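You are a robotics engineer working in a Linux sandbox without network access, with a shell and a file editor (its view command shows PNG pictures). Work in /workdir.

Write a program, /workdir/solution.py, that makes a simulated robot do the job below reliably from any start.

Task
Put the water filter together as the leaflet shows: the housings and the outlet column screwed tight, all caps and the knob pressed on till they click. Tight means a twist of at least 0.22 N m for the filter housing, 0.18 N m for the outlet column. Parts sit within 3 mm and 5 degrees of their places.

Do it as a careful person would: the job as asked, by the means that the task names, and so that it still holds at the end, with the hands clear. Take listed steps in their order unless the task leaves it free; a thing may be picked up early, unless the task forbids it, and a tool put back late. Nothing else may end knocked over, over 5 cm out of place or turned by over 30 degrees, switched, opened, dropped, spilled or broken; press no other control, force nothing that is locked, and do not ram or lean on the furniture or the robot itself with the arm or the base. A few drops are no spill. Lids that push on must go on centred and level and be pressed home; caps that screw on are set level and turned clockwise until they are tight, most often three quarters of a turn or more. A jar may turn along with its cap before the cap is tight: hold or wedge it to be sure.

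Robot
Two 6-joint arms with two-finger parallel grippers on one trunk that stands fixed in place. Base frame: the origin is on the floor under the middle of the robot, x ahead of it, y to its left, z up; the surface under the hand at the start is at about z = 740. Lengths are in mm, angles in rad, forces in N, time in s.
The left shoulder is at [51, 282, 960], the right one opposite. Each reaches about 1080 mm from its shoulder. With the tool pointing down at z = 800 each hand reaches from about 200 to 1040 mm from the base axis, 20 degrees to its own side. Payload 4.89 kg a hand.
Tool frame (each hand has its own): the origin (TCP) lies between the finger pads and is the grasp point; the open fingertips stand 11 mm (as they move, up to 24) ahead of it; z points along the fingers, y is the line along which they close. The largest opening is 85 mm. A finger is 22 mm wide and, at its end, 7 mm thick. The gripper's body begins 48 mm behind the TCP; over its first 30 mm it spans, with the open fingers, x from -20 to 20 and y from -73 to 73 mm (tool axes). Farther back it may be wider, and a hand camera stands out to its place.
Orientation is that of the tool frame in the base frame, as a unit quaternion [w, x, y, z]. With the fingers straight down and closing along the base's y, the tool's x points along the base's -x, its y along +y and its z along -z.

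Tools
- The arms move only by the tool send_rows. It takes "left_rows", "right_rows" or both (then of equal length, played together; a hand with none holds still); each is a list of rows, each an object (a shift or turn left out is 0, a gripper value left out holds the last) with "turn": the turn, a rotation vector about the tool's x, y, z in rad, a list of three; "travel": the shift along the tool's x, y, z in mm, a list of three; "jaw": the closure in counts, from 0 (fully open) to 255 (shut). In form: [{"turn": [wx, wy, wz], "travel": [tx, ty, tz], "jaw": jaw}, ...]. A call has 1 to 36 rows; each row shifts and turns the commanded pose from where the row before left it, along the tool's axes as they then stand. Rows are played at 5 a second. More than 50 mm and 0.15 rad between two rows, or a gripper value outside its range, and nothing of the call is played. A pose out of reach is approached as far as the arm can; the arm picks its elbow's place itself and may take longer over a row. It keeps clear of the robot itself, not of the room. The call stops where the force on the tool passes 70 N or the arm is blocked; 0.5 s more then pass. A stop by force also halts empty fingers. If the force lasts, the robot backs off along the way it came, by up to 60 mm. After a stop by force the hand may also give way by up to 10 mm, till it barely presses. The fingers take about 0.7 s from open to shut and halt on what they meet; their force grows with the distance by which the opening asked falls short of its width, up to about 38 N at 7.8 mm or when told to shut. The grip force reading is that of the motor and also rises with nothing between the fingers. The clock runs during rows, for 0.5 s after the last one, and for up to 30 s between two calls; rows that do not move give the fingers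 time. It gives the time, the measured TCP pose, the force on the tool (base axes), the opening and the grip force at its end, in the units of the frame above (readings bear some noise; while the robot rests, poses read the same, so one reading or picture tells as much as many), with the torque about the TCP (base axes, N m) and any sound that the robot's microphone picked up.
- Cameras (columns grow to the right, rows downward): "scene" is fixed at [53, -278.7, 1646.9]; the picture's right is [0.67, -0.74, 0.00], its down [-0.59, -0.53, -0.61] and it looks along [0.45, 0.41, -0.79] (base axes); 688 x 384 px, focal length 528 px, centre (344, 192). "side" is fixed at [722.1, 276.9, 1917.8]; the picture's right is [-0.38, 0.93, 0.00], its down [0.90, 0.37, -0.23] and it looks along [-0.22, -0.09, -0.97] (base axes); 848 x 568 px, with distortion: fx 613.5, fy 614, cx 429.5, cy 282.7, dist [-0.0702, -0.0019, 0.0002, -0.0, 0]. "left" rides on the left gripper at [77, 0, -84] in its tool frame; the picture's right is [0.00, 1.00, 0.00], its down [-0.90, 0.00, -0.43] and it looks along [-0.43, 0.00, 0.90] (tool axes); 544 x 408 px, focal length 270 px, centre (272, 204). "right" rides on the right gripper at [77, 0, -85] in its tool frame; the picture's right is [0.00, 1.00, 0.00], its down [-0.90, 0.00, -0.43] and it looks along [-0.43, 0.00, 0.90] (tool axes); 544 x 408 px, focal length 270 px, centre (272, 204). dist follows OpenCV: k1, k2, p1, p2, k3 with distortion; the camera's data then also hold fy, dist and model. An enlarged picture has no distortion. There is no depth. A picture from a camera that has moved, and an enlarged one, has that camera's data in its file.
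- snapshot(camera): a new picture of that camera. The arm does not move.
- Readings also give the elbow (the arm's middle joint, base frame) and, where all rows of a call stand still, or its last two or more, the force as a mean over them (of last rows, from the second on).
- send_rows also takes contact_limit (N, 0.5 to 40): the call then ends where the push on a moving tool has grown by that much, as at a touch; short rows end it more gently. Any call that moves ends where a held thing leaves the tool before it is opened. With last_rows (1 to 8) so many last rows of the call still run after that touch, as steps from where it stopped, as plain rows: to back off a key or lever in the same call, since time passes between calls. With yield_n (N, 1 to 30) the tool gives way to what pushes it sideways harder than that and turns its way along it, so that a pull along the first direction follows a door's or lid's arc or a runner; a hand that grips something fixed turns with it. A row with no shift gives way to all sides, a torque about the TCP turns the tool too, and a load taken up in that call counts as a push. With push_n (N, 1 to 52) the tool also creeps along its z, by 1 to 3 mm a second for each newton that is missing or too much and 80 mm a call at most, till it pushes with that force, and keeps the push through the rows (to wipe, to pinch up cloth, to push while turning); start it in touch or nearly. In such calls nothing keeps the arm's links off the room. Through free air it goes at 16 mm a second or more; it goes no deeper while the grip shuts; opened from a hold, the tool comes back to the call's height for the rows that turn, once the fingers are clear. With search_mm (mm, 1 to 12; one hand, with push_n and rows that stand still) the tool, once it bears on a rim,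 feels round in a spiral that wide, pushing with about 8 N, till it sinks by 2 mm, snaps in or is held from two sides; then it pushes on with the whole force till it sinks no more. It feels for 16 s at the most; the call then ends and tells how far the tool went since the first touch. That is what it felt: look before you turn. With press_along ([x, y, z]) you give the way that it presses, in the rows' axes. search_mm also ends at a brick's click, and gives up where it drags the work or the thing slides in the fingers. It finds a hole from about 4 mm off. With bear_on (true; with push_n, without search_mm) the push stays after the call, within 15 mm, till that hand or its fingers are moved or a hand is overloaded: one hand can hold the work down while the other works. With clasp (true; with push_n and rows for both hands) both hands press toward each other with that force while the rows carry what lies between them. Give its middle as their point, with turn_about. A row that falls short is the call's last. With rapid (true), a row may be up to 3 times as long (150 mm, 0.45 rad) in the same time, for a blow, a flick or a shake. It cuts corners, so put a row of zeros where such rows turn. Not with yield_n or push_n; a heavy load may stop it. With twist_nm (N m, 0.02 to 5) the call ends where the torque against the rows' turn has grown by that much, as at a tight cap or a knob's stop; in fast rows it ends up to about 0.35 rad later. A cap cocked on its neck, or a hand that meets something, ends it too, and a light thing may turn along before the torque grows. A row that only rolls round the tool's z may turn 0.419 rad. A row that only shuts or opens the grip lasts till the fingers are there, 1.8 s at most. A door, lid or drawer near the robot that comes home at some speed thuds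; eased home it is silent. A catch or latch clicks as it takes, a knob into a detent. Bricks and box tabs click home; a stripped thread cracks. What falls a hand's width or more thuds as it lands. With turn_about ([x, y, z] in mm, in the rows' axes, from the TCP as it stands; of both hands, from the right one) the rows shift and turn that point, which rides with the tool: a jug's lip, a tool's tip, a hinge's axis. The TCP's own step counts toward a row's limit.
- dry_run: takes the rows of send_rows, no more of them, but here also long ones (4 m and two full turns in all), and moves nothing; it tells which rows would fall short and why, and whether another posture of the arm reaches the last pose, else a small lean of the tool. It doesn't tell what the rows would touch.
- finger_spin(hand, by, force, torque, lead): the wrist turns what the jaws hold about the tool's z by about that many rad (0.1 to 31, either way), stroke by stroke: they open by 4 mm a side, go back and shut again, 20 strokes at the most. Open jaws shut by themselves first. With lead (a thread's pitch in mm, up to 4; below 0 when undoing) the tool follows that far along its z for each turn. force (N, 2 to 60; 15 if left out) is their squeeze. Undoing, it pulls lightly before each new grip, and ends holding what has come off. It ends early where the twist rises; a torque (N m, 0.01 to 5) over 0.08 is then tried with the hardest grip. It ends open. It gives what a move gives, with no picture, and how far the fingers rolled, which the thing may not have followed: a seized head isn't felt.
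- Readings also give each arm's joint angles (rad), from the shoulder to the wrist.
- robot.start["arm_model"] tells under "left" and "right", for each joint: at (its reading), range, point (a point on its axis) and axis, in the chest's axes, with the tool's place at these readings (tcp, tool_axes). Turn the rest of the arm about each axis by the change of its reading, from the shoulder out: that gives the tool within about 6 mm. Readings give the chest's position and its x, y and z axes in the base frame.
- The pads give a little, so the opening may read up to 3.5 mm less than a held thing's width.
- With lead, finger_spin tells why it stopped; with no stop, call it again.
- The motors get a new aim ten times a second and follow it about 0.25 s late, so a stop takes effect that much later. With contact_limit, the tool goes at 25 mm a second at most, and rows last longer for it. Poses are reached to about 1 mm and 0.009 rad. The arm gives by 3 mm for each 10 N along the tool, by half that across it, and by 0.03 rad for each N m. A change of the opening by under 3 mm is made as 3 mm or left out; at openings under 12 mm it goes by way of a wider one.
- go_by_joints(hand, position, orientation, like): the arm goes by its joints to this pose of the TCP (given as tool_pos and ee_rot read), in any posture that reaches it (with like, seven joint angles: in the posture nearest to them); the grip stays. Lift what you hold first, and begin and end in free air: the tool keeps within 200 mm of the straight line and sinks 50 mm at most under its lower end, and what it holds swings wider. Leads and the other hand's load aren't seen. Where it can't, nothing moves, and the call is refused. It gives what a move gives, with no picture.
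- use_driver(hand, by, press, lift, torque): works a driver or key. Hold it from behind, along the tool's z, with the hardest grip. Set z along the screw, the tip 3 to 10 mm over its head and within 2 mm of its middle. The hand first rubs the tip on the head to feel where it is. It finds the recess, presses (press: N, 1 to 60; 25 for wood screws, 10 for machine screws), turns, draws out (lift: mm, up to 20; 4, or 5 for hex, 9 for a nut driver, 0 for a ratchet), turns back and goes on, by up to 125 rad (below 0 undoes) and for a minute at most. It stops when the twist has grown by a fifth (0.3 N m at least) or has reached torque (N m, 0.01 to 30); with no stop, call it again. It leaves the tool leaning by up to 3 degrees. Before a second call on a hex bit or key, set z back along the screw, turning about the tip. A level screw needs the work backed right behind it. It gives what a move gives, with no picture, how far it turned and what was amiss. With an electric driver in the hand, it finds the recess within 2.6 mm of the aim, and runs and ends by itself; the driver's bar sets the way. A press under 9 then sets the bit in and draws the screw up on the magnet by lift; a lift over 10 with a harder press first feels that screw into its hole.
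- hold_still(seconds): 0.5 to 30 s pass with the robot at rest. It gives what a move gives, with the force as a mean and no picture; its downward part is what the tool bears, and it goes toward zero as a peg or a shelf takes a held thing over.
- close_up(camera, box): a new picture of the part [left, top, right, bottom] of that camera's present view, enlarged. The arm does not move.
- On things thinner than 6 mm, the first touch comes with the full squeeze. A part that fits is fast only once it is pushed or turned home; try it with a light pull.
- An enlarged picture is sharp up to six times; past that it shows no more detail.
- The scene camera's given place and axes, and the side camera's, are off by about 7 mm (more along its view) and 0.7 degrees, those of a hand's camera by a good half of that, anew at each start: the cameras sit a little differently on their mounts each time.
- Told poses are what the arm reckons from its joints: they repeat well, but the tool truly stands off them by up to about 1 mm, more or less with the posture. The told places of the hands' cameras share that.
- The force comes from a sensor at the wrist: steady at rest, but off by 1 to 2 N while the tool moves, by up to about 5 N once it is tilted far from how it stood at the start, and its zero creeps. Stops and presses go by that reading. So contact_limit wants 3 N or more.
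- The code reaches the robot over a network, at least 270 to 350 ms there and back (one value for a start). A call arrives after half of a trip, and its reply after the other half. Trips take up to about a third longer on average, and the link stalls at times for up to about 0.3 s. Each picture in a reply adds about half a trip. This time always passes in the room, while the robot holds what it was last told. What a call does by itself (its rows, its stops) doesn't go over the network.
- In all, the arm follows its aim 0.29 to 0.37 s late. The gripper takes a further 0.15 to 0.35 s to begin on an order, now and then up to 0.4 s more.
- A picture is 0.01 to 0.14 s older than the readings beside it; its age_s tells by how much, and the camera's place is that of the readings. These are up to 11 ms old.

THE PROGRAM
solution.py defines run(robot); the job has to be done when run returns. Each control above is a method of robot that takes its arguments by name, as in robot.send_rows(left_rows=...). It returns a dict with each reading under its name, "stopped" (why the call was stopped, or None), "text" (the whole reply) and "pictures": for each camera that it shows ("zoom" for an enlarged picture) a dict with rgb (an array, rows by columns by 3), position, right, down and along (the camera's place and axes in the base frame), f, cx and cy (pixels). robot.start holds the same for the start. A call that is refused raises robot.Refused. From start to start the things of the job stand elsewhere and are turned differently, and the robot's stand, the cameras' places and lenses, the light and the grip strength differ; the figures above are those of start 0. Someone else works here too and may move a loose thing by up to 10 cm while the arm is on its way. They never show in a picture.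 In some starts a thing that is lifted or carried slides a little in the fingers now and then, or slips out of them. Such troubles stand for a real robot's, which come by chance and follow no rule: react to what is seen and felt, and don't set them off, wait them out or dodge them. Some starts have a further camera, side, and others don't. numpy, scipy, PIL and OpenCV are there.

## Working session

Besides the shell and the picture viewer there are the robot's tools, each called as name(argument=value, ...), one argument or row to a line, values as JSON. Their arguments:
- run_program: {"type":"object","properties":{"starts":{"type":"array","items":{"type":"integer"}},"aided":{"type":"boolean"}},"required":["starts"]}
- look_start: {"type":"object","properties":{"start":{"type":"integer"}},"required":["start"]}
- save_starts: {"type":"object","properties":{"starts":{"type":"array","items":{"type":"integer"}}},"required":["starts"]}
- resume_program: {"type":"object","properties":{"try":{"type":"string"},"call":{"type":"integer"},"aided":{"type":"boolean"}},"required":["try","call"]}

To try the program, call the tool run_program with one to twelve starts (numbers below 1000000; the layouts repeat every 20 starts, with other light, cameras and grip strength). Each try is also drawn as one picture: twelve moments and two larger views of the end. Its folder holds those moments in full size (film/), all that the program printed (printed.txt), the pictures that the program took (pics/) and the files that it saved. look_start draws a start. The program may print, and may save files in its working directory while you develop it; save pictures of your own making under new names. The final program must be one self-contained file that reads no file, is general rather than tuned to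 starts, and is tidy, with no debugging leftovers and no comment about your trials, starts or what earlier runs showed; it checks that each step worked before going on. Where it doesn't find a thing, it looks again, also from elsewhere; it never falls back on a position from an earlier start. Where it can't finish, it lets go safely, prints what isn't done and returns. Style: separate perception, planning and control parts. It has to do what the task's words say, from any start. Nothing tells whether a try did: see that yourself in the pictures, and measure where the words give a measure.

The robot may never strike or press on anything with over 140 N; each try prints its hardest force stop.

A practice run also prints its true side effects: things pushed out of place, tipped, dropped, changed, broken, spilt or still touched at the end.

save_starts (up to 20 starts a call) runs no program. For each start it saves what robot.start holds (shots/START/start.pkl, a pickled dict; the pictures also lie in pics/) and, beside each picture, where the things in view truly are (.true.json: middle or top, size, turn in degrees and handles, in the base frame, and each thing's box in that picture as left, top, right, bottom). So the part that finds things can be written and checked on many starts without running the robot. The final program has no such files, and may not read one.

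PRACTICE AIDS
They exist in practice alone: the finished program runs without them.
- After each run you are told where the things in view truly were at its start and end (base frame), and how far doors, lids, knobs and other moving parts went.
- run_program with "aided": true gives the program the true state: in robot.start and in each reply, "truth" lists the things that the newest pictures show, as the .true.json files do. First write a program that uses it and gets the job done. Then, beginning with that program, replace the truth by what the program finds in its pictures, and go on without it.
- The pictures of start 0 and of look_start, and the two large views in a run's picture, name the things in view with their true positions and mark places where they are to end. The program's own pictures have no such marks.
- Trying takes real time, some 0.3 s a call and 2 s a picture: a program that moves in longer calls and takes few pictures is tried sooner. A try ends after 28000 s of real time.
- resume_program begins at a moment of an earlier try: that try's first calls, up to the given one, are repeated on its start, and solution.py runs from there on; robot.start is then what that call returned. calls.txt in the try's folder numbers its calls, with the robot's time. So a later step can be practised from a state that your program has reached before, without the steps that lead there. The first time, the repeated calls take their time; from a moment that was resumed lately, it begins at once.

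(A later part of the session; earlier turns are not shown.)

```bash
cd /workdir && ls runs/022_start0 | head -80 && cat runs/022_start0/log.txt | head -120
```

```text
calls.txt
film
film.png
log.txt
overview.pkl
pics
printed.txt
scene.pkl
search129.pkl
search159.pkl
search189.pkl
search219.pkl
search249.pkl
search275.pkl
search74.pkl
search99.pkl
solution.py
v001.pkl
v001_part_inlet_cap.jpg
v002.pkl
v002_held_inlet_cap.jpg
v003.pkl
v003_guide.jpg
v004.pkl
v004_part_inlet_cap.jpg
v005.pkl
v005_held_inlet_cap.jpg
v006.pkl
v006_guide.jpg
v007.pkl
v007_guide.jpg
v008.pkl
v008_held_inlet_cap.jpg
v009.pkl
v009_held_inlet_cap.jpg
v010.pkl
v010_part_inlet_cap.jpg
v011.pkl
v011_held_inlet_cap.jpg
v012.pkl
v012_guide.jpg
v013.pkl
v013_guide.jpg
v014.pkl
v014_held_inlet_cap.jpg
v015.pkl
v015_held_inlet_cap.jpg
v016.pkl
v016_part_inlet_cap.jpg
v017.pkl
v017_held_inlet_cap.jpg
v018.pkl
v018_guide.jpg
v019.pkl
v019_guide.jpg
v020.pkl
v020_held_inlet_cap.jpg
v021.pkl
v021_held_inlet_cap.jpg
v022.pkl
v022_part_inlet_cap.jpg
v023.pkl
v023_held_inlet_cap.jpg
v024.pkl
v024_guide.jpg
v025.pkl
v025_guide.jpg
v026.pkl
v026_held_inlet_cap.jpg
v027.pkl
v027_held_inlet_cap.jpg
v028.pkl
v028_part_inlet_cap.jpg
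v029.pkl
v029_held_inlet_cap.jpg
v030.pkl
v030_guide.jpg
v031.pkl
v031_guide.jpg
v032.pkl
c2 t2       snapshot {'camera': 'right'} {'taken': ''} None F None open None
c4 t4       snapshot {'camera': 'right'} {'taken': ''} None F None open None
c6 t7       snapshot {'camera': 'right'} {'taken': ''} None F None open None
c8 t10       snapshot {'camera': 'right'} {'taken': ''} None F None open None
c10 t12       snapshot {'camera': 'left'} {'taken': ''} None F None open None
c12 t14       snapshot {'camera': 'left'} {'taken': ''} None F None open None
c14 t17       snapshot {'camera': 'left'} {'taken': ''} None F None open None
c16 t20       snapshot {'camera': 'left'} {'taken': ''} None F None open None
c19 t30       close_up {'camera': 'right', 'box': [223.3412508652339, 124.18011033879401, 322.3225374950834, 198.41607531118115]} {'5.49 times; it has an f, cx and cy of its own': ''} None F None open None
c20 t30       close_up {'camera': 'right', 'box': [135.35788497203433, 58.19258591889432, 410.305903388283, 264.4035997310808]} {'1.98 times; it has an f, cx and cy of its own': ''} None F None open None
c22 t35       close_up {'camera': 'right', 'box': [223.53644111056255, 124.80745123337678, 322.45767369355053, 198.99837567061778]} {'5.49 times; it has an f, cx and cy of its own': ''} None F None open None
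c23 t35       close_up {'camera': 'right', 'box': [135.606456592351, 58.859962844718126, 410.3876582117621, 264.94586405927646]} {'1.98 times; it has an f, cx and cy of its own': ''} None F None open None
c25 t40       close_up {'camera': 'right', 'box': [222.54957719719408, 125.40665937639864, 321.26788176690405, 199.44538780368111]} {'5.51 times; it has an f, cx and cy of its own': ''} None F None open None
c26 t40       close_up {'camera': 'right', 'box': [134.7999731352297, 59.594456329925336, 409.0174858288684, 265.25759085015443]} {'1.98 times; it has an f, cx and cy of its own': ''} None F None open None
c28 t42       close_up {'camera': 'right', 'box': [196.1904205235585, 151.89576635353322, 346.53742468087864, 264.65601947152334]} {'3.62 times; it has an f, cx and cy of its own': ''} None F None open None
c30 t46       close_up {'camera': 'right', 'box': [197.39452286073072, 152.70136738503464, 347.6347204317759, 265.38151556331854]} {'3.62 times; it has an f, cx and cy of its own': ''} None F None open None
c32 t50       close_up {'camera': 'right', 'box': [197.54783210887982, 151.72835257797777, 348.1135254202844, 264.6526225615312]} {'3.61 times; it has an f, cx and cy of its own': ''} None F None open None
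c32 t50 calibrated [6, 3, 1, 1, 1, 1] [2.1  1.08 1.89] [-0.4  -0.79 -0.12] [601.32 200.39 740.62] -92.65
c35 t60       close_up {'camera': 'left', 'box': [223.20241676290732, 125.65898823277428, 321.5910625792999, 199.45047259506873]} {'5.53 times; it has an f, cx and cy of its own': ''} None F None open None
c36 t60       close_up {'camera': 'left', 'box': [135.74584270389167, 60.06655768851256, 409.04763663831557, 265.04290313933046]} {'1.99 times; it has an f, cx and cy of its own': ''} None F None open None
c38 t64       close_up {'camera': 'left', 'box': [222.4298493897695, 124.89161091335723, 320.8625754117036, 198.71615542980783]} {'5.52 times; it has an f, cx and cy of its own': ''} None F None open None
c39 t64       close_up {'camera': 'left', 'box': [134.93409292582805, 59.26979356540116, 408.35833187564504, 264.33797277776387]} {'1.99 times; it has an f, cx and cy of its own': ''} None F None open None
c41 t68       close_up {'camera': 'left', 'box': [221.6696607715557, 124.31711780650372, 320.4105390248645, 198.37277649648533]} {'5.51 times; it has an f, cx and cy of its own': ''} None F None open None
c42 t68       close_up {'camera': 'left', 'box': [133.89999121305897, 58.48986563763117, 408.1802085833612, 264.2000286653579]} {'1.98 times; it has an f, cx and cy of its own': ''} None F None open None
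c44 t71       close_up {'camera': 'left', 'box': [196.8148758561921, 151.51691029722645, 346.3753791496787, 263.68728776734133]} {'3.64 times; it has an f, cx and cy of its own': ''} None F None open None
c46 t75       close_up {'camera': 'left', 'box': [197.5897693021821, 151.67559607110445, 346.85023836074873, 263.62094786502945]} {'3.64 times; it has an f, cx and cy of its own': ''} None F None open None
c48 t78       close_up {'camera': 'left', 'box': [197.382464549012, 151.559457030721, 346.7577933894757, 263.59095366106874]} {'3.64 times; it has an f, cx and cy of its own': ''} None F None open None
c48 t78 calibrated [6, 3, 1, 1, 1, 1] [ 1.51 -0.66 -1.46] [ 0.44 -0.41  0.24] [601.34 200.54 740.62] -92.47
c48 t78    find housing [([708.0, 514.0, 769.0], 1.6, 0.68), ([409.0, 516.0, 769.0], 1.6, 0.49), ([565.0, 621.0, 769.0], 1.6, 0.4), ([621.0, 562.0, 769.0], 1.6, 0.18)]
c48 t78    find sediment cartridge [([501.0, 402.0, 777.0], 0.0, 0.82), ([808.0, -108.0, 776.0], 0.0, 0.1)]
c48 t78    find carbon cartridge [([378.0, 402.0, 776.0], 0.0, 0.63), ([553.0, -424.0, 776.0], 0.0, 0.06)]
c48 t78    find resin cartridge [([656.0, 648.0, 776.0], 0.0, 0.87), ([455.0, -331.0, 776.0], 0.0, 0.23)]
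c48 t78    find seal [([423.0, 227.0, 758.0], 0.0, 0.64), ([424.0, 315.0, 758.0], 0.0, 0.6), ([422.0, 139.0, 758.0], 0.0, 0.6), ([405.0, 184.0, 759.0], 0.0, 0.04)]
c48 t78    find outlet washer [([421.0, 72.0, 758.0], 0.0, 0.8), ([539.0, -260.0, 758.0], 0.0, 0.27)]
c48 t78    find outlet column [([651.0, -132.0, 814.0], 0.0, 0.66), ([428.0, -273.0, 813.0], 0.0, 0.09)]
c48 t78    find riser pipe [([672.0, -30.0, 798.0], 0.0, 0.28), ([581.0, -19.0, 798.0], 0.0, 0.27), ([628.0, -24.0, 798.0], 0.0, 0.22), ([592.0, -508.0, 798.0], 0.0, 0.05)]
c48 t78    find retainer cap [([484.0, -6.0, 748.0], 0.0, 0.76), ([697.0, 91.0, 748.0], 0.0, 0.75), ([487.0, -103.0, 749.0], 0.0, 0.72), ([640.0, -300.0, 748.0], 0.0, 0.12)]
c48 t78    find inlet cap [([523.0, -146.0, 750.0], 0.0, 0.75), ([538.0, -331.0, 749.0], 0.0, 0.17)]
c48 t78    find knob [([408.0, -100.0, 750.0], 0.0, 0.31), ([594.0, -31.0, 750.0], 0.0, 0.05)]
c48 t78    find spout [([806.0, -111.0, 750.0], 0.0, 0.41), ([396.0, 52.0, 750.0], 0.0, 0.23)]
c48 t78 inlet cap -160.0 left  [ 523. -146.  769.] -45/0 40.0 -> [608. 360. 801.] 45/0 cost 0.1 real 115
c50 t96       close_up {'camera': 'left', 'box': [210.34212214636005, 166.1653977069755, 335.20182881001284, 259.81017770471504]} {'4.36 times; it has an f, cx and cy of its own': ''} None F None open None
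c50 t96    sight v001 [ 522.6  -144.12  740.66] d [-0.58  1.56  0.01] dyaw 0.0 sup 0.82 scale 1.000
c54 t104    take True 19.5 38.2
c56 t109       close_up {'camera': 'left', 'box': [206.99085398920403, 210.54197488622708, 334.9817539676024, 306.53514987002586]} {'4.25 times; it has an f, cx and cy of its own': ''} None F None open None
c56 t109    held  v002 d [-0.49  0.44 -0.31] turn [-0.   -0.03 -0.  ] sup 0.83 scale 0.998
c57 t109       close_up {'camera': 'left', 'box': [206.3203289258018, 169.04092013383996, 336.85102522940105, 266.9389423615394]} {'4.17 times; it has an f, cx and cy of its own': ''} None F None open None
c57 t109    guide v003 d [-0.63 -0.07  0.33] alone [-0.06 -0.06  0.16] sup 0.84 scale 1.008
c65 t122    insert True foot 34.0 rest 36.0
c66 t126       send_rows {'push_n': 36.0} {'heard': 'snap'} [608.0, 360.2, 796.3] F [-7.2, 1.7, 35.5] open 19.5
c68 t130 PRINT the left arm was held up: it fell short; trying again
c70 t132       snapshot {'camera': 'left'} {'taken': ''} None F None open None
c72 t135       snapshot {'camera': 'left'} {'taken': ''} None F None open None
c74 t137       snapshot {'camera': 'left'} {'taken': ''} None F None open None
c74 t137    find inlet cap [([608.0, 361.0, 781.0], 0.0, 0.4)]
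c74 t137 inlet cap -160.0 left  [608. 361. 800.] 45/0 40.0 -> [608. 360. 800.] 45/0 cost 0.1 real 191
c76 t141       close_up {'camera': 'left', 'box': [208.5854108302036, 166.57633952807063, 333.7423766083874, 260.44406386170846]} {'4.35 times; it has an f, cx and cy of its own': ''} None F None open None
c76 t141    sight v004 [607.88 360.68 772.32] d [-0.52  0.04  0.05] dyaw 0.0 sup 0.81 scale 1.002
c80 t149    take True 19.9 37.9
c82 t150       close_up {'camera': 'left', 'box': [206.63276770016756, 212.20241302663595, 335.3212288436552, 308.7187588842517]} {'4.23 times; it has an f, cx and cy of its own': ''} None F None open None
c82 t150    held  v005 d [-0.91  0.26  0.06] turn [-1.29 -6.26  0.06] sup 0.66 scale 1.001
c83 t150       close_up {'camera': 'left', 'box': [204.20891550182213, 167.02856528033504, 335.23870052894983, 265.30090405068086]} {'4.15 times; it has an f, cx and cy of its own': ''} None F None open None
c83 t150    guide v006 d [-0.41 17.72  0.04] alone [0. 0. 0.] sup 0.08 scale 1.000
c84 t150       snapshot {'camera': 'left'} {'taken': ''} None F None open None
c84 t150    find_base [600.71 200.47 740.  ] -92.47
c85 t150       close_up {'camera': 'left', 'box': [204.20891550182213, 167.02856528033504, 335.23870052894983, 265.30090405068086]} {'4.15 times; it has an f, cx and cy of its own': ''} None F None open None
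c85 t150    guide v007 d [-0.05 13.68  0.04] alone [0. 0. 0.] sup 0.10 scale 1.000
c86 t150       snapshot {'camera': 'left'} {'taken': ''} None F None open None
c86 t150    find_base [600.71 200.47 740.  ] -92.47
c86 t150 PRINT the base has moved; trying again
c87 t150       close_up {'camera': 'left', 'box': [206.78903778548454, 211.94310572291872, 335.3998160628671, 308.4011894309556]} {'4.23 times; it has an f, cx and cy of its own': ''} None F None open None
c87 t150    held  v008 d [0.43 0.64 0.31] turn [-1.52  0.43  0.  ] sup 0.79 scale 0.999
c89 t158       close_up {'camera': 'left', 'box': [207.70700622415782, 210.96575381037928, 336.19583475891193, 307.33237521144486]} {'4.23 times; it has an f, cx and cy of its own': ''} None F None open None
c89 t158    held  v009 d [-0.47  1.03  0.26] turn [-0.93 -1.07 -0.  ] sup 0.76 scale 0.998
c91 t162       send_rows {'contact_limit': 8.0} {'stopped': 'touch'} [577.5, 466.6, 801.6] F [0.9, 0.6, -7.2] open 19.9
c95 t167       snapshot {'camera': 'left'} {'taken': ''} None F None open None
c97 t170       snapshot {'camera': 'left'} {'taken': ''} None F None open None
c99 t172       snapshot {'camera': 'left'} {'taken': ''} None F None open None
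c99 t172    find inlet cap [([576.0, 473.0, 781.0], 0.0, 0.74), ([594.0, 477.0, 750.0], 1.6, 0.07), ([573.0, 502.0, 750.0], 1.6, 0.04)]
c99 t172 inlet cap -160.0 left  [576. 473. 800.] 15/0 40.0 -> [608. 360. 800.] 45/0 cost 0.1 real 243
c101 t176       close_up {'camera': 'left', 'box': [211.60752804548204, 167.80238746323596, 336.40081028100644, 261.3973491398793]} {'4.36 times; it has an f, cx and cy of its own': ''} None F None open None
c101 t176    sight v010 [575.05 472.81 772.35] d [-0.68 -0.05  0.05] dyaw 0.0 sup 0.78 scale 1.002
c110 t190    take True 20.3 37.8
c112 t192       close_up {'camera': 'left', 'box': [206.27882451631092, 213.34096344847623, 335.6527906203439, 310.371438026501]} {'4.20 times; it has an f, cx and cy of its own': ''} None F None open None
c112 t192    held  v011 d [-0.96 -0.14  0.7 ] turn [-1.12 -5.18  0.06] sup 0.67 scale 1.000
c113 t192       close_up {'camera': 'left', 'box': [204.5921577729569, 170.6764670798, 336.08095175249406, 269.29306256445284]} {'4.14 times; it has an f, cx and cy of its own': ''} None F None open None
c113 t192    guide v012 d [-1.32 14.71  0.01] alone [0. 0. 0.] sup 0.11 scale 1.000
c114 t192       snapshot {'camera': 'left'} {'taken': ''} None F None open None
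c114 t192    find_base [600.71 200.47 740.  ] -92.47
c115 t192       close_up {'camera': 'left', 'box': [204.5921577729569, 170.6764670798, 336.08095175249406, 269.29306256445284]} {'4.14 times; it has an f, cx and cy of its own': ''} None F None open None
c115 t192    guide v013 d [-1.14 14.87  0.01] alone [0. 0. 0.] sup 0.10 scale 1.000
c116 t192       snapshot {'camera': 'left'} {'taken': ''} None F None open None
c116 t192    find_base [600.71 200.47 740.  ] -92.47
c116 t192 PRINT the base has moved; trying again
c117 t192       close_up {'camera': 'left', 'box': [206.00725448489567, 212.91444767768328, 334.6439474431882, 309.3919673964027]} {'4.23 times; it has an f, cx and cy of its own': ''} None F None open None
c117 t192    held  v014 d [0.13 0.38 0.06] turn [-1.7  -0.06  0.  ] sup 0.73 scale 1.001
c119 t199       close_up {'camera': 'left', 'box': [206.2596845310078, 212.57370787311228, 334.8914672164435, 309.0475448871891]} {'4.23 times; it has an f, cx and cy of its own': ''} None F None open None
c119 t199    held  v015 d [-0.67  0.95 -0.02] turn [-0.72 -0.83 -0.  ] sup 0.75 scale 0.997
c121 t203       send_rows {'contact_limit': 8.0} {'stopped': 'touch'} [575.6, 466.1, 801.2] F [0.4, 1.9, -5.7] open 19.9
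c125 t208       snapshot {'camera': 'left'} {'taken': ''} None F None open None
c127 t211       snapshot {'camera': 'left'} {'taken': ''} None F None open None
c129 t214       snapshot {'camera': 'left'} {'taken': ''} None F None open None
c129 t214    find inlet cap [([574.0, 471.0, 781.0], 0.0, 0.73), ([571.0, 500.0, 750.0], 1.6, 0.04)]
c129 t214 inlet cap -160.0 left  [574. 471. 800.] 15/0 40.0 -> [608. 360. 800.] 45/0 cost 0.1 real 335
c131 t217       close_up {'camera': 'left', 'box': [211.77200709147144, 167.62627150355559, 336.61453633100007, 261.25816843320206]} {'4.35 times; it has an f, cx and cy of its own': ''} None F None open None
c131 t217    sight v016 [573.75 471.28 772.32] d [-0.31 -0.11  0.08] dyaw 0.0 sup 0.80 scale 1.003
c140 t232    take True 19.9 37.5
c142 t234       close_up {'camera': 'left', 'box': [206.73640918859437, 210.6791173170881, 335.21470722667584, 307.0378408456492]} {'4.23 times; it has an f, cx and cy of its own': ''} None F None open None
c142 t234    held  v017 d [-0.52  0.3   1.21] turn [-1.08 -4.62  0.05] sup 0.62 scale 1.000
c143 t234       close_up {'camera': 'left', 'box': [206.0773625562315, 170.53838963169855, 336.33991150984696, 268.23530134691015]} {'4.18 times; it has an f, cx and cy of its own': ''} None F None open None
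c143 t234    guide v018 d [7.54 9.42 0.04] alone [0. 0. 0.] sup 0.07 scale 1.000
c144 t234       snapshot {'camera': 'left'} {'taken': ''} None F None open None
c144 t234    find_base [600.71 200.47 740.  ] -92.47
c145 t234       close_up {'camera': 'left', 'box': [206.0773625562315, 170.53838963169855, 336.33991150984696, 268.23530134691015]} {'4.18 times; it has an f, cx and cy of its own': ''} None F None open None
c145 t234    guide v019 d [-1.9  9.6  0. ] alone [0. 0. 0.] sup 0.07 scale 1.000
c146 t234       snapshot {'camera': 'left'} {'taken': ''} None F None open None
c146 t234    find_base [600.71 200.47 740.  ] -92.47
c146 t234 PRINT the base has moved; trying again
c147 t234       close_up {'camera': 'left', 'box': [207.53961452355068, 209.12977898784493, 334.99710386471855, 304.72289599372084]} {'4.27 times; it has an f, cx and cy of its own': ''} None F None open None
c147 t234    held  v020 d [0.09 0.38 0.15] turn [-1.99 -0.28  0.  ] sup 0.75 scale 1.001
```

```bash
cd /workdir && wc -l src/*.py dev/log.py
```

```text
   97 src/00_head.py
  120 src/10_solids.py
  177 src/12_kit.py
   39 src/14_hand.py
  182 src/20_vision.py
   98 src/22_colour.py
  260 src/24_survey.py
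   56 src/26_measure.py
   55 src/28_scene.py
   72 src/30_arm.py
  271 src/32_plan.py
  112 src/40_control.py
  368 src/50_job.py
   13 src/90_run.py
   71 dev/log.py
 1991 total
```

```bash
cd /workdir && cat src/00_head.py src/10_solids.py src/12_kit.py src/14_hand.py
```

```text
"""Puts the water filter together as its leaflet shows.

The file has four parts: the kit's geometry, perception, planning and control.
Lengths are in mm and angles in rad, in the robot's base frame unless said otherwise.
"""
import contextlib
import functools
import itertools
import math
from dataclasses import dataclass, field, replace

import cv2
import numpy as np
from scipy import ndimage
from scipy.optimize import least_squares
from scipy.spatial.transform import Rotation

TABLE_Z = 740.0
UP = np.array([0.0, 0.0, 1.0])
DOWN = np.diag([-1.0, 1.0, -1.0])
HANDS = ("left", "right")


def unit(v):
    v = np.asarray(v, float)
    return v / np.linalg.norm(v, axis=-1, keepdims=True)


def dot(a, b):
    return (a * b).sum(-1)


def turn(vector):
    return Rotation.from_rotvec(vector).as_matrix()


def turn_of(matrix):
    return Rotation.from_matrix(matrix).as_rotvec()


def heading(yaw):
    return np.array([math.cos(yaw), math.sin(yaw), 0.0])


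def yaw_of(v):
    return math.atan2(v[1], v[0])


def wrap(angle):
    return (angle + math.pi) % (2 * math.pi) - math.pi


def at_height(p, z):
    return np.array([p[0], p[1], z], float)


def flat_distance(a, b):
    return math.hypot(a[0] - b[0], a[1] - b[1])


def turn_onto(a, b):
    """The least rotation that takes direction a to direction b."""
    axis = np.cross(a, b)
    sine = np.linalg.norm(axis)
    if sine < 1e-9:
        other = UP if abs(a[2]) < 0.9 else heading(0)
        return np.eye(3) if a @ b > 0 else turn(math.pi * unit(np.cross(a, other)))
    return turn(axis / sine * math.atan2(sine, a @ b))


@dataclass
class Pose:
    p: np.ndarray
    R: np.ndarray = field(default_factory=lambda: np.eye(3))

    def __matmul__(self, other):
        return Pose(self.p + self.R @ other.p, self.R @ other.R)

    def inverse(self):
        return Pose(-self.R.T @ self.p, self.R.T)

    def to_world(self, points):
        return np.asarray(points, float) @ self.R.T + self.p

    def to_local(self, points):
        return (np.asarray(points, float) - self.p) @ self.R

    def shifted(self, by):
        return Pose(self.p + by, self.R)

    @property
    def axis(self):
        return self.R[:, 2]

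    @property
    def lean(self):
        return math.acos(np.clip(self.R[2, 2], -1, 1))


# ======================================================================================
# Geometry: solids, the kit and the hand
# ======================================================================================

def circle(radius, height, count):
    angles = np.linspace(0, 2 * math.pi, count, endpoint=False)
    return np.stack([radius * np.cos(angles), radius * np.sin(angles), np.full(count, height)], 1)


@dataclass
class Round:
    """A turned piece about its own z. Outline points are (radius, height), from the foot up.

    rims are the circles that show as edges; squash narrows a soft piece along its y.
    """
    outline: tuple
    bore: float = 0.0
    rims: tuple = ()
    at: Pose = field(default_factory=lambda: Pose(np.zeros(3)))
    sides: bool = True
    squash: float = 1.0

    @property
    def radius(self):
        return max(r for r, _ in self.outline)

    @property
    def span(self):
        return self.outline[0][1], self.outline[-1][1]

    @property
    def sphere(self):
        low, high = self.span
        return UP * (low + high) / 2, math.hypot(self.radius, (high - low) / 2)

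    @property
    def corners(self):
        return np.concatenate([circle(r, h, 24) for r, h in self.outline])

    def distance(self, q):
        radii, heights = zip(*self.outline)
        r = np.hypot(q[..., 0], q[..., 1] / self.squash)
        across = r - np.interp(q[..., 2], heights, radii)
        if self.bore:
            across = np.maximum(across, self.bore - r)
        along = np.maximum(heights[0] - q[..., 2], q[..., 2] - heights[-1])
        outside = np.hypot(np.maximum(across, 0), np.maximum(along, 0))
        return outside + np.minimum(np.maximum(across, along), 0)

    def edges(self, eye, step):
        """Points and tangents of the rims and of the side outlines as seen from eye."""
        points, tangents = [np.zeros((0, 3))], [np.zeros((0, 3))]
        for r, h in self.rims:
            points.append(circle(r, h, max(10, int(2 * math.pi * r / step))))
            tangents.append(np.cross(UP, points[-1]) / r)
        away = math.hypot(eye[0], eye[1])
        for (r0, h0), (r1, h1) in zip(self.outline, self.outline[1:]):
            if not self.sides or r0 != r1 or away < 1.3 * r0 or h1 - h0 < 3:
                continue
            sight = math.hypot(away, eye[2] - (h0 + h1) / 2)
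            heights = np.linspace(h0 + 0.5, h1 - 0.5, max(2, int((h1 - h0) * away / sight / step)))
            for side in (-1, 1):
                foot = r0 * heading(yaw_of(eye) + side * math.acos(r0 / away))
                points.append(foot + heights[:, None] * UP)
                tangents.append(np.tile(UP, (len(heights), 1)))
        scale = np.array([1.0, self.squash, 1.0])
        return np.concatenate(points) * scale, np.concatenate(tangents) * scale


@dataclass
class Block:
    """A box about its own origin."""
    half: np.ndarray
    at: Pose

    @property
    def sphere(self):
        return np.zeros(3), float(np.linalg.norm(self.half))

    @property
    def corners(self):
        return self.half * list(itertools.product((-1, 1), repeat=3))

    def distance(self, q):
        out = np.abs(q) - self.half
        return np.linalg.norm(np.maximum(out, 0), axis=-1) + np.minimum(out.max(-1), 0)


def block(xs, ys, zs):
    bounds = np.array([sorted(xs), sorted(ys), sorted(zs)], float)
    return Block((bounds[:, 1] - bounds[:, 0]) / 2, Pose(bounds.mean(1)))


def rod(start, end, radius, sides=True):
    along = np.array(end, float) - start
    outline = ((radius, 0.0), (radius, float(np.linalg.norm(along))))
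    return Round(outline, at=Pose(np.array(start, float), turn_onto(UP, unit(along))), sides=sides)


def placed(pieces, pose):
    return [replace(piece, at=pose @ piece.at) for piece in pieces]


def distance_to(pieces, points, limit=60.0):
    """Signed distance of points from the nearest piece, cut off at limit."""
    flat = points.reshape(-1, 3)
    nearest = np.full(len(flat), float(limit))
    low, high = flat.min(0, initial=np.inf), flat.max(0, initial=-np.inf)
    for piece in pieces:
        centre, radius = piece.sphere
        centre = piece.at.to_world(centre)
        if (np.maximum(low - centre, centre - high) > radius + limit).any():
            continue
        offset = flat - centre
        near = np.einsum("ij,ij->i", offset, offset) < (radius + limit) ** 2
        if near.any():
            nearest[near] = np.minimum(nearest[near], piece.distance(piece.at.to_local(flat[near])))
    return nearest.reshape(points.shape[:-1])


def chamfered(radius, foot, top, chamfer, bore=0.0, rims=(), at=(0.0, 0.0, 0.0)):
    outline = ((radius, foot), (radius, top - chamfer), (radius - chamfer, top))
    return Round(outline, bore, outline + tuple(rims), Pose(np.array(at, float)))


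def ring(radius, bore, height):
    outline = ((radius, 0.0), (radius, height))
    return Round(outline, bore, outline + ((bore, 0.0), (bore, height)))


def spout_model():
    path = [(16, 0, 10), (22, 0, 11.5), (57.5, 0, 33.5), (67, 0, 34.5), (81, 0, 30), (87, 0, 19), (88, 0, 12)]
    arm = [rod(a, b, 5.0, sides=math.dist(a, b) > 12) for a, b in zip(path, path[1:])]
    return [ring(16.0, 7.5, 20.0)] + arm + [rod((88, 0, 12), (88, 0, 0), 6.0, sides=False)]


@dataclass(frozen=True)
class Patch:
    """A stretch of a part that shows in one colour."""
    colour: str
    radius: float
    low: float
    high: float
    bore: float = 0.0

    @property
    def stands_out(self):
        return self.colour != "mirror"


@dataclass(eq=False)
class Kind:
    """A kind of part, upright with its foot at the origin.

    width is what the fingers close on, aside how far from the axis they do so, and tips how far over
    the foot they end. A soft part is held with a slight squash. rest is the height of the foot in the
    kit, holder the reach and height of what it stands in there. socket is the radius of a cap's hole.
    """
    name: str
    count: int
    model: list
    patches: tuple
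    width: float
    tips: float
    aside: float = 0.0
    squash: float = 0.0
    rest: float = 0.0
    holder: tuple = ()
    socket: float = 0.0

    @property
    def radius(self):
        return self.model[0].radius

    @property
    def height(self):
        return max(piece.span[1] for piece in self.model if not piece.at.p.any())

    @property
    def is_ring(self):
        return self.height < self.radius / 2


def cap(name, count, colour, radius, height, chamfer, socket):
    return Kind(name, count, [chamfered(radius, 0.0, height, chamfer)], (Patch(colour, radius, 0.0, height),),
                2 * radius, 4.0, socket=socket)


def cartridge(name, colour):
    body = chamfered(20.0, 0.0, 72.0, 1.0, 6.6, ((8.0, 72.0), (6.6, 70.6)))
    return Kind(name, 1, [body], (Patch(colour, 20.0, 0.0, 72.0),), 40.0, 46.0)


INLET_CAP = cap("inlet cap", 1, "green", 10.0, 18.0, 2.0, 5.5)
RETAINER = cap("retainer cap", 3, "blue", 14.5, 16.5, 1.5, 6.5)
KNOB = cap("knob", 1, "black", 15.0, 20.0, 3.0, 7.5)
CARTRIDGES = (cartridge("sediment cartridge", "white"), cartridge("carbon cartridge", "black"),
              cartridge("resin cartridge", "yellow"))
SEAL = Kind("seal", 3, [ring(28.6, 24.2, 5.0)], (Patch("black", 28.6, 0.0, 5.0, 24.2),),
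            6.4, 2.0, aside=26.2, rest=16.0, holder=(68.0, 8.0))
WASHER = Kind("outlet washer", 1, [ring(14.0, 6.4, 5.0)], (Patch("red", 14.0, 0.0, 5.0, 6.4),),
              28.0, -1.0, squash=2.3, rest=16.0, holder=(68.0, 8.0))
RISER = Kind("riser pipe", 3, [chamfered(6.0, 0.0, 100.0, 1.0, 3.9, ((3.9, 100.0), (6.0, 90.0), (6.0, 97.0)))],
             (Patch("bluish", 6.0, 90.0, 97.0), Patch("white", 6.0, 25.0, 89.0)),
             12.0, 74.0, rest=8.0, holder=(40.0, 32.0))
HOUSING = Kind("housing", 3, [Round(((28.6, 0.0), (28.6, 18.0), (27.5, 18.01), (27.5, 111.0), (24.5, 114.0)),
                                    rims=((28.6, 0.0), (28.6, 18.0), (27.5, 111.0), (24.5, 114.0)))],
               (Patch("blue", 28.6, 0.0, 18.0), Patch("clear", 27.5, 20.0, 111.0)), 57.0, 88.0)
COLUMN = Kind("outlet column", 1, [chamfered(13.0, 0.0, 115.0, 0.6), chamfered(6.9, 115.0, 146.0, 1.0)],
              (Patch("yellow", 6.9, 115.0, 146.0), Patch("mirror", 13.0, 0.0, 105.0)), 26.5, 93.0)
SPOUT = Kind("spout", 1, spout_model(), (Patch("chrome", 16.0, 0.0, 20.0, 7.5),), 32.0, 3.0)
KINDS = (HOUSING, *CARTRIDGES, SEAL, WASHER, COLUMN, RISER, RETAINER, INLET_CAP, KNOB, SPOUT)

# The base's own frame: the origin is on the table under its middle, x runs from IN to OUT.
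DECK, BOSS_TOP = 32.0, 49.0
INLET_X, BOSS_X, OUTLET_X = -160.0, (-100.0, -14.0, 72.0), 146.0
SLAB = block((-180, 180), (-50, 50), (0, DECK))
BOSSES = [chamfered(23.9, DECK, BOSS_TOP, 1.2, 6.15, ((7.35, BOSS_TOP), (6.15, 47.8)), (x, 0, 0)) for x in BOSS_X]
STUDS = [chamfered(4.9, DECK, 44.0, 1.0, at=(INLET_X, 0, 0)), chamfered(5.8, DECK, 49.0, 1.1, at=(OUTLET_X, 0, 0))]
BASE_MODEL = BOSSES + STUDS


@dataclass(eq=False)
class Part:
    """A part at its last known pose; score tells how much it looked like its kind."""
    kind: Kind
    pose: Pose
    score: float = 1.0

    @property
    def pieces(self):
        return placed(self.kind.model, self.pose)

    @property
    def middle(self):
        return self.pose.to_world(UP * self.kind.height / 2)

    @property
    def level(self):
        """The height of its lowest point over the table."""
        lean = self.pose.lean
        return (self.middle[2] - TABLE_Z - abs(math.cos(lean)) * self.kind.height / 2
                - math.sin(lean) * self.kind.radius)


def upright(point, height=0.0, yaw=0.0):
    return Pose(at_height(point, TABLE_Z + height), turn(UP * yaw))


def resting(kind, point, lean, yaw=0.0, level=0.0):
    """The pose of a part with its middle over the point and its top leaning toward yaw."""
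    rotation = turn(UP * yaw) @ turn((0.0, lean, 0.0))
    rise = abs(math.cos(lean)) * kind.height / 2 + abs(math.sin(lean)) * kind.radius
    return Pose(at_height(point, TABLE_Z + level + rise) - rotation[:, 2] * kind.height / 2, rotation)


@dataclass(eq=False)
class Step:
    """One step of the leaflet: which part goes where along the base, and how it is fixed.

    The heights are those of the part's foot over the table: where it meets the guide that takes it,
    how far it sinks while it is held and lightly pushed, and where it ends.
    """
    kind: Kind
    x: float
    guide: Round
    entry: float
    rest: float
    seat: float
    fixing: str
    lead: float = 0.0
    torque: float = 0.0
    spread: float = 0.0


def leaflet_steps():
    """lead and torque belong to threads; spread is the opening with which fingertips press a ring home."""
    inlet, outlet = STUDS
    risers = [chamfered(6.0, 122.0, 134.0, 1.0, 3.9, ((3.9, 134.0), (6.0, 131.0)), (x, 0, 0)) for x in BOSS_X]
    pin = chamfered(6.9, 172.5, 183.0, 1.0, at=(OUTLET_X, 0, 0))
    steps = [Step(INLET_CAP, INLET_X, inlet, 44.0, 36.0, DECK, "snap")]
    steps += [Step(SEAL, x, boss, BOSS_TOP, 47.0, DECK, "press", spread=51.5) for x, boss in zip(BOSS_X, BOSSES)]
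    steps += [Step(RISER, x, boss, BOSS_TOP, 34.0, 34.0, "slide") for x, boss in zip(BOSS_X, BOSSES)]
    steps += [Step(kind, x, riser, 134.0, BOSS_TOP, BOSS_TOP, "slide") for kind, x, riser in zip(CARTRIDGES, BOSS_X, risers)]
    steps += [Step(RETAINER, x, riser, 134.0, 126.0, 121.4, "snap") for x, riser in zip(BOSS_X, risers)]
    steps += [Step(HOUSING, x, boss, BOSS_TOP, 43.4, 37.0, "screw", 2.3, 0.36) for x, boss in zip(BOSS_X, BOSSES)]
    return steps + [Step(WASHER, OUTLET_X, outlet, 49.0, 43.0, DECK, "press", spread=16.0),
                    Step(COLUMN, OUTLET_X, outlet, 49.0, 45.0, 37.0, "screw", 1.45, 0.30),
                    Step(SPOUT, OUTLET_X, pin, 183.0, 152.0, 152.0, "slide"),
                    Step(KNOB, OUTLET_X, pin, 183.0, 176.0, 172.3, "snap")]


def seat_pose(base, step, height):
    """Where the step's part stands at that height; its x points to the base's labelled side."""
    return base @ Pose(np.array([step.x, 0.0, height]), turn(-UP * math.pi / 2))


FULL_OPENING = 85.0
LENS_F, PICTURE_SIZE = 270.5, np.array([544.0, 408.0])
CAMERA = Pose(np.array([77.0, 0.0, -84.5]), np.array([[0.0, -0.902, -0.432], [1.0, 0.0, 0.0], [0.0, -0.432, 0.902]]))


def tip_reach(opening):
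    """How far the fingertips stand ahead of the TCP."""
    return float(np.interp(opening, (0, 15, 32, 45, 58, 72, 85), (24.1, 24.3, 23.2, 21.7, 19.5, 15.8, 11.0)))


def hand_model(opening):
    """The gripper in its tool frame: four blocks for the fingers, then links, body and camera."""
    half, tip = opening / 2, tip_reach(opening)
    pieces = [block((-11, 11), (side * half, side * (half + thick)), (tip - back, tip - front))
              for side in (-1, 1) for thick, back, front in ((7.5, 8, 0), (13, 38, 6))]
    pieces += [block((-14, 14), (side * max(half - 6, 0), side * (half + 34)), (tip - 58, tip - 36)) for side in (-1, 1)]
    knuckles = 64 + 0.13 * opening
    pieces += [block((-20, 20), (-knuckles, knuckles), (-90, min(tip - 58, -44))),
               block((-54, 38), (-38, 38), (-150, -85)),
               block((38, 98), (-18, 18), (-125, -80))]
    return pieces


def skin(pieces, spacing=11.0):
    """Points on the surfaces of the pieces."""
    points = []
    for piece in pieces:
        if isinstance(piece, Block):
            axes = [np.linspace(-h, h, max(2, math.ceil(2 * h / spacing) + 1)) for h in piece.half]
            grid = np.stack(np.meshgrid(*axes), -1).reshape(-1, 3)
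            local = grid[(np.abs(grid) >= piece.half - 1e-6).any(1)]
        else:
            low, high = piece.span
            heights = np.linspace(low, high, max(2, math.ceil((high - low) / spacing) + 1))
            local = np.concatenate([circle(piece.radius, h, max(8, int(7 * piece.radius / spacing))) for h in heights])
        points.append(piece.at.to_world(local))
    return np.concatenate(points)
```

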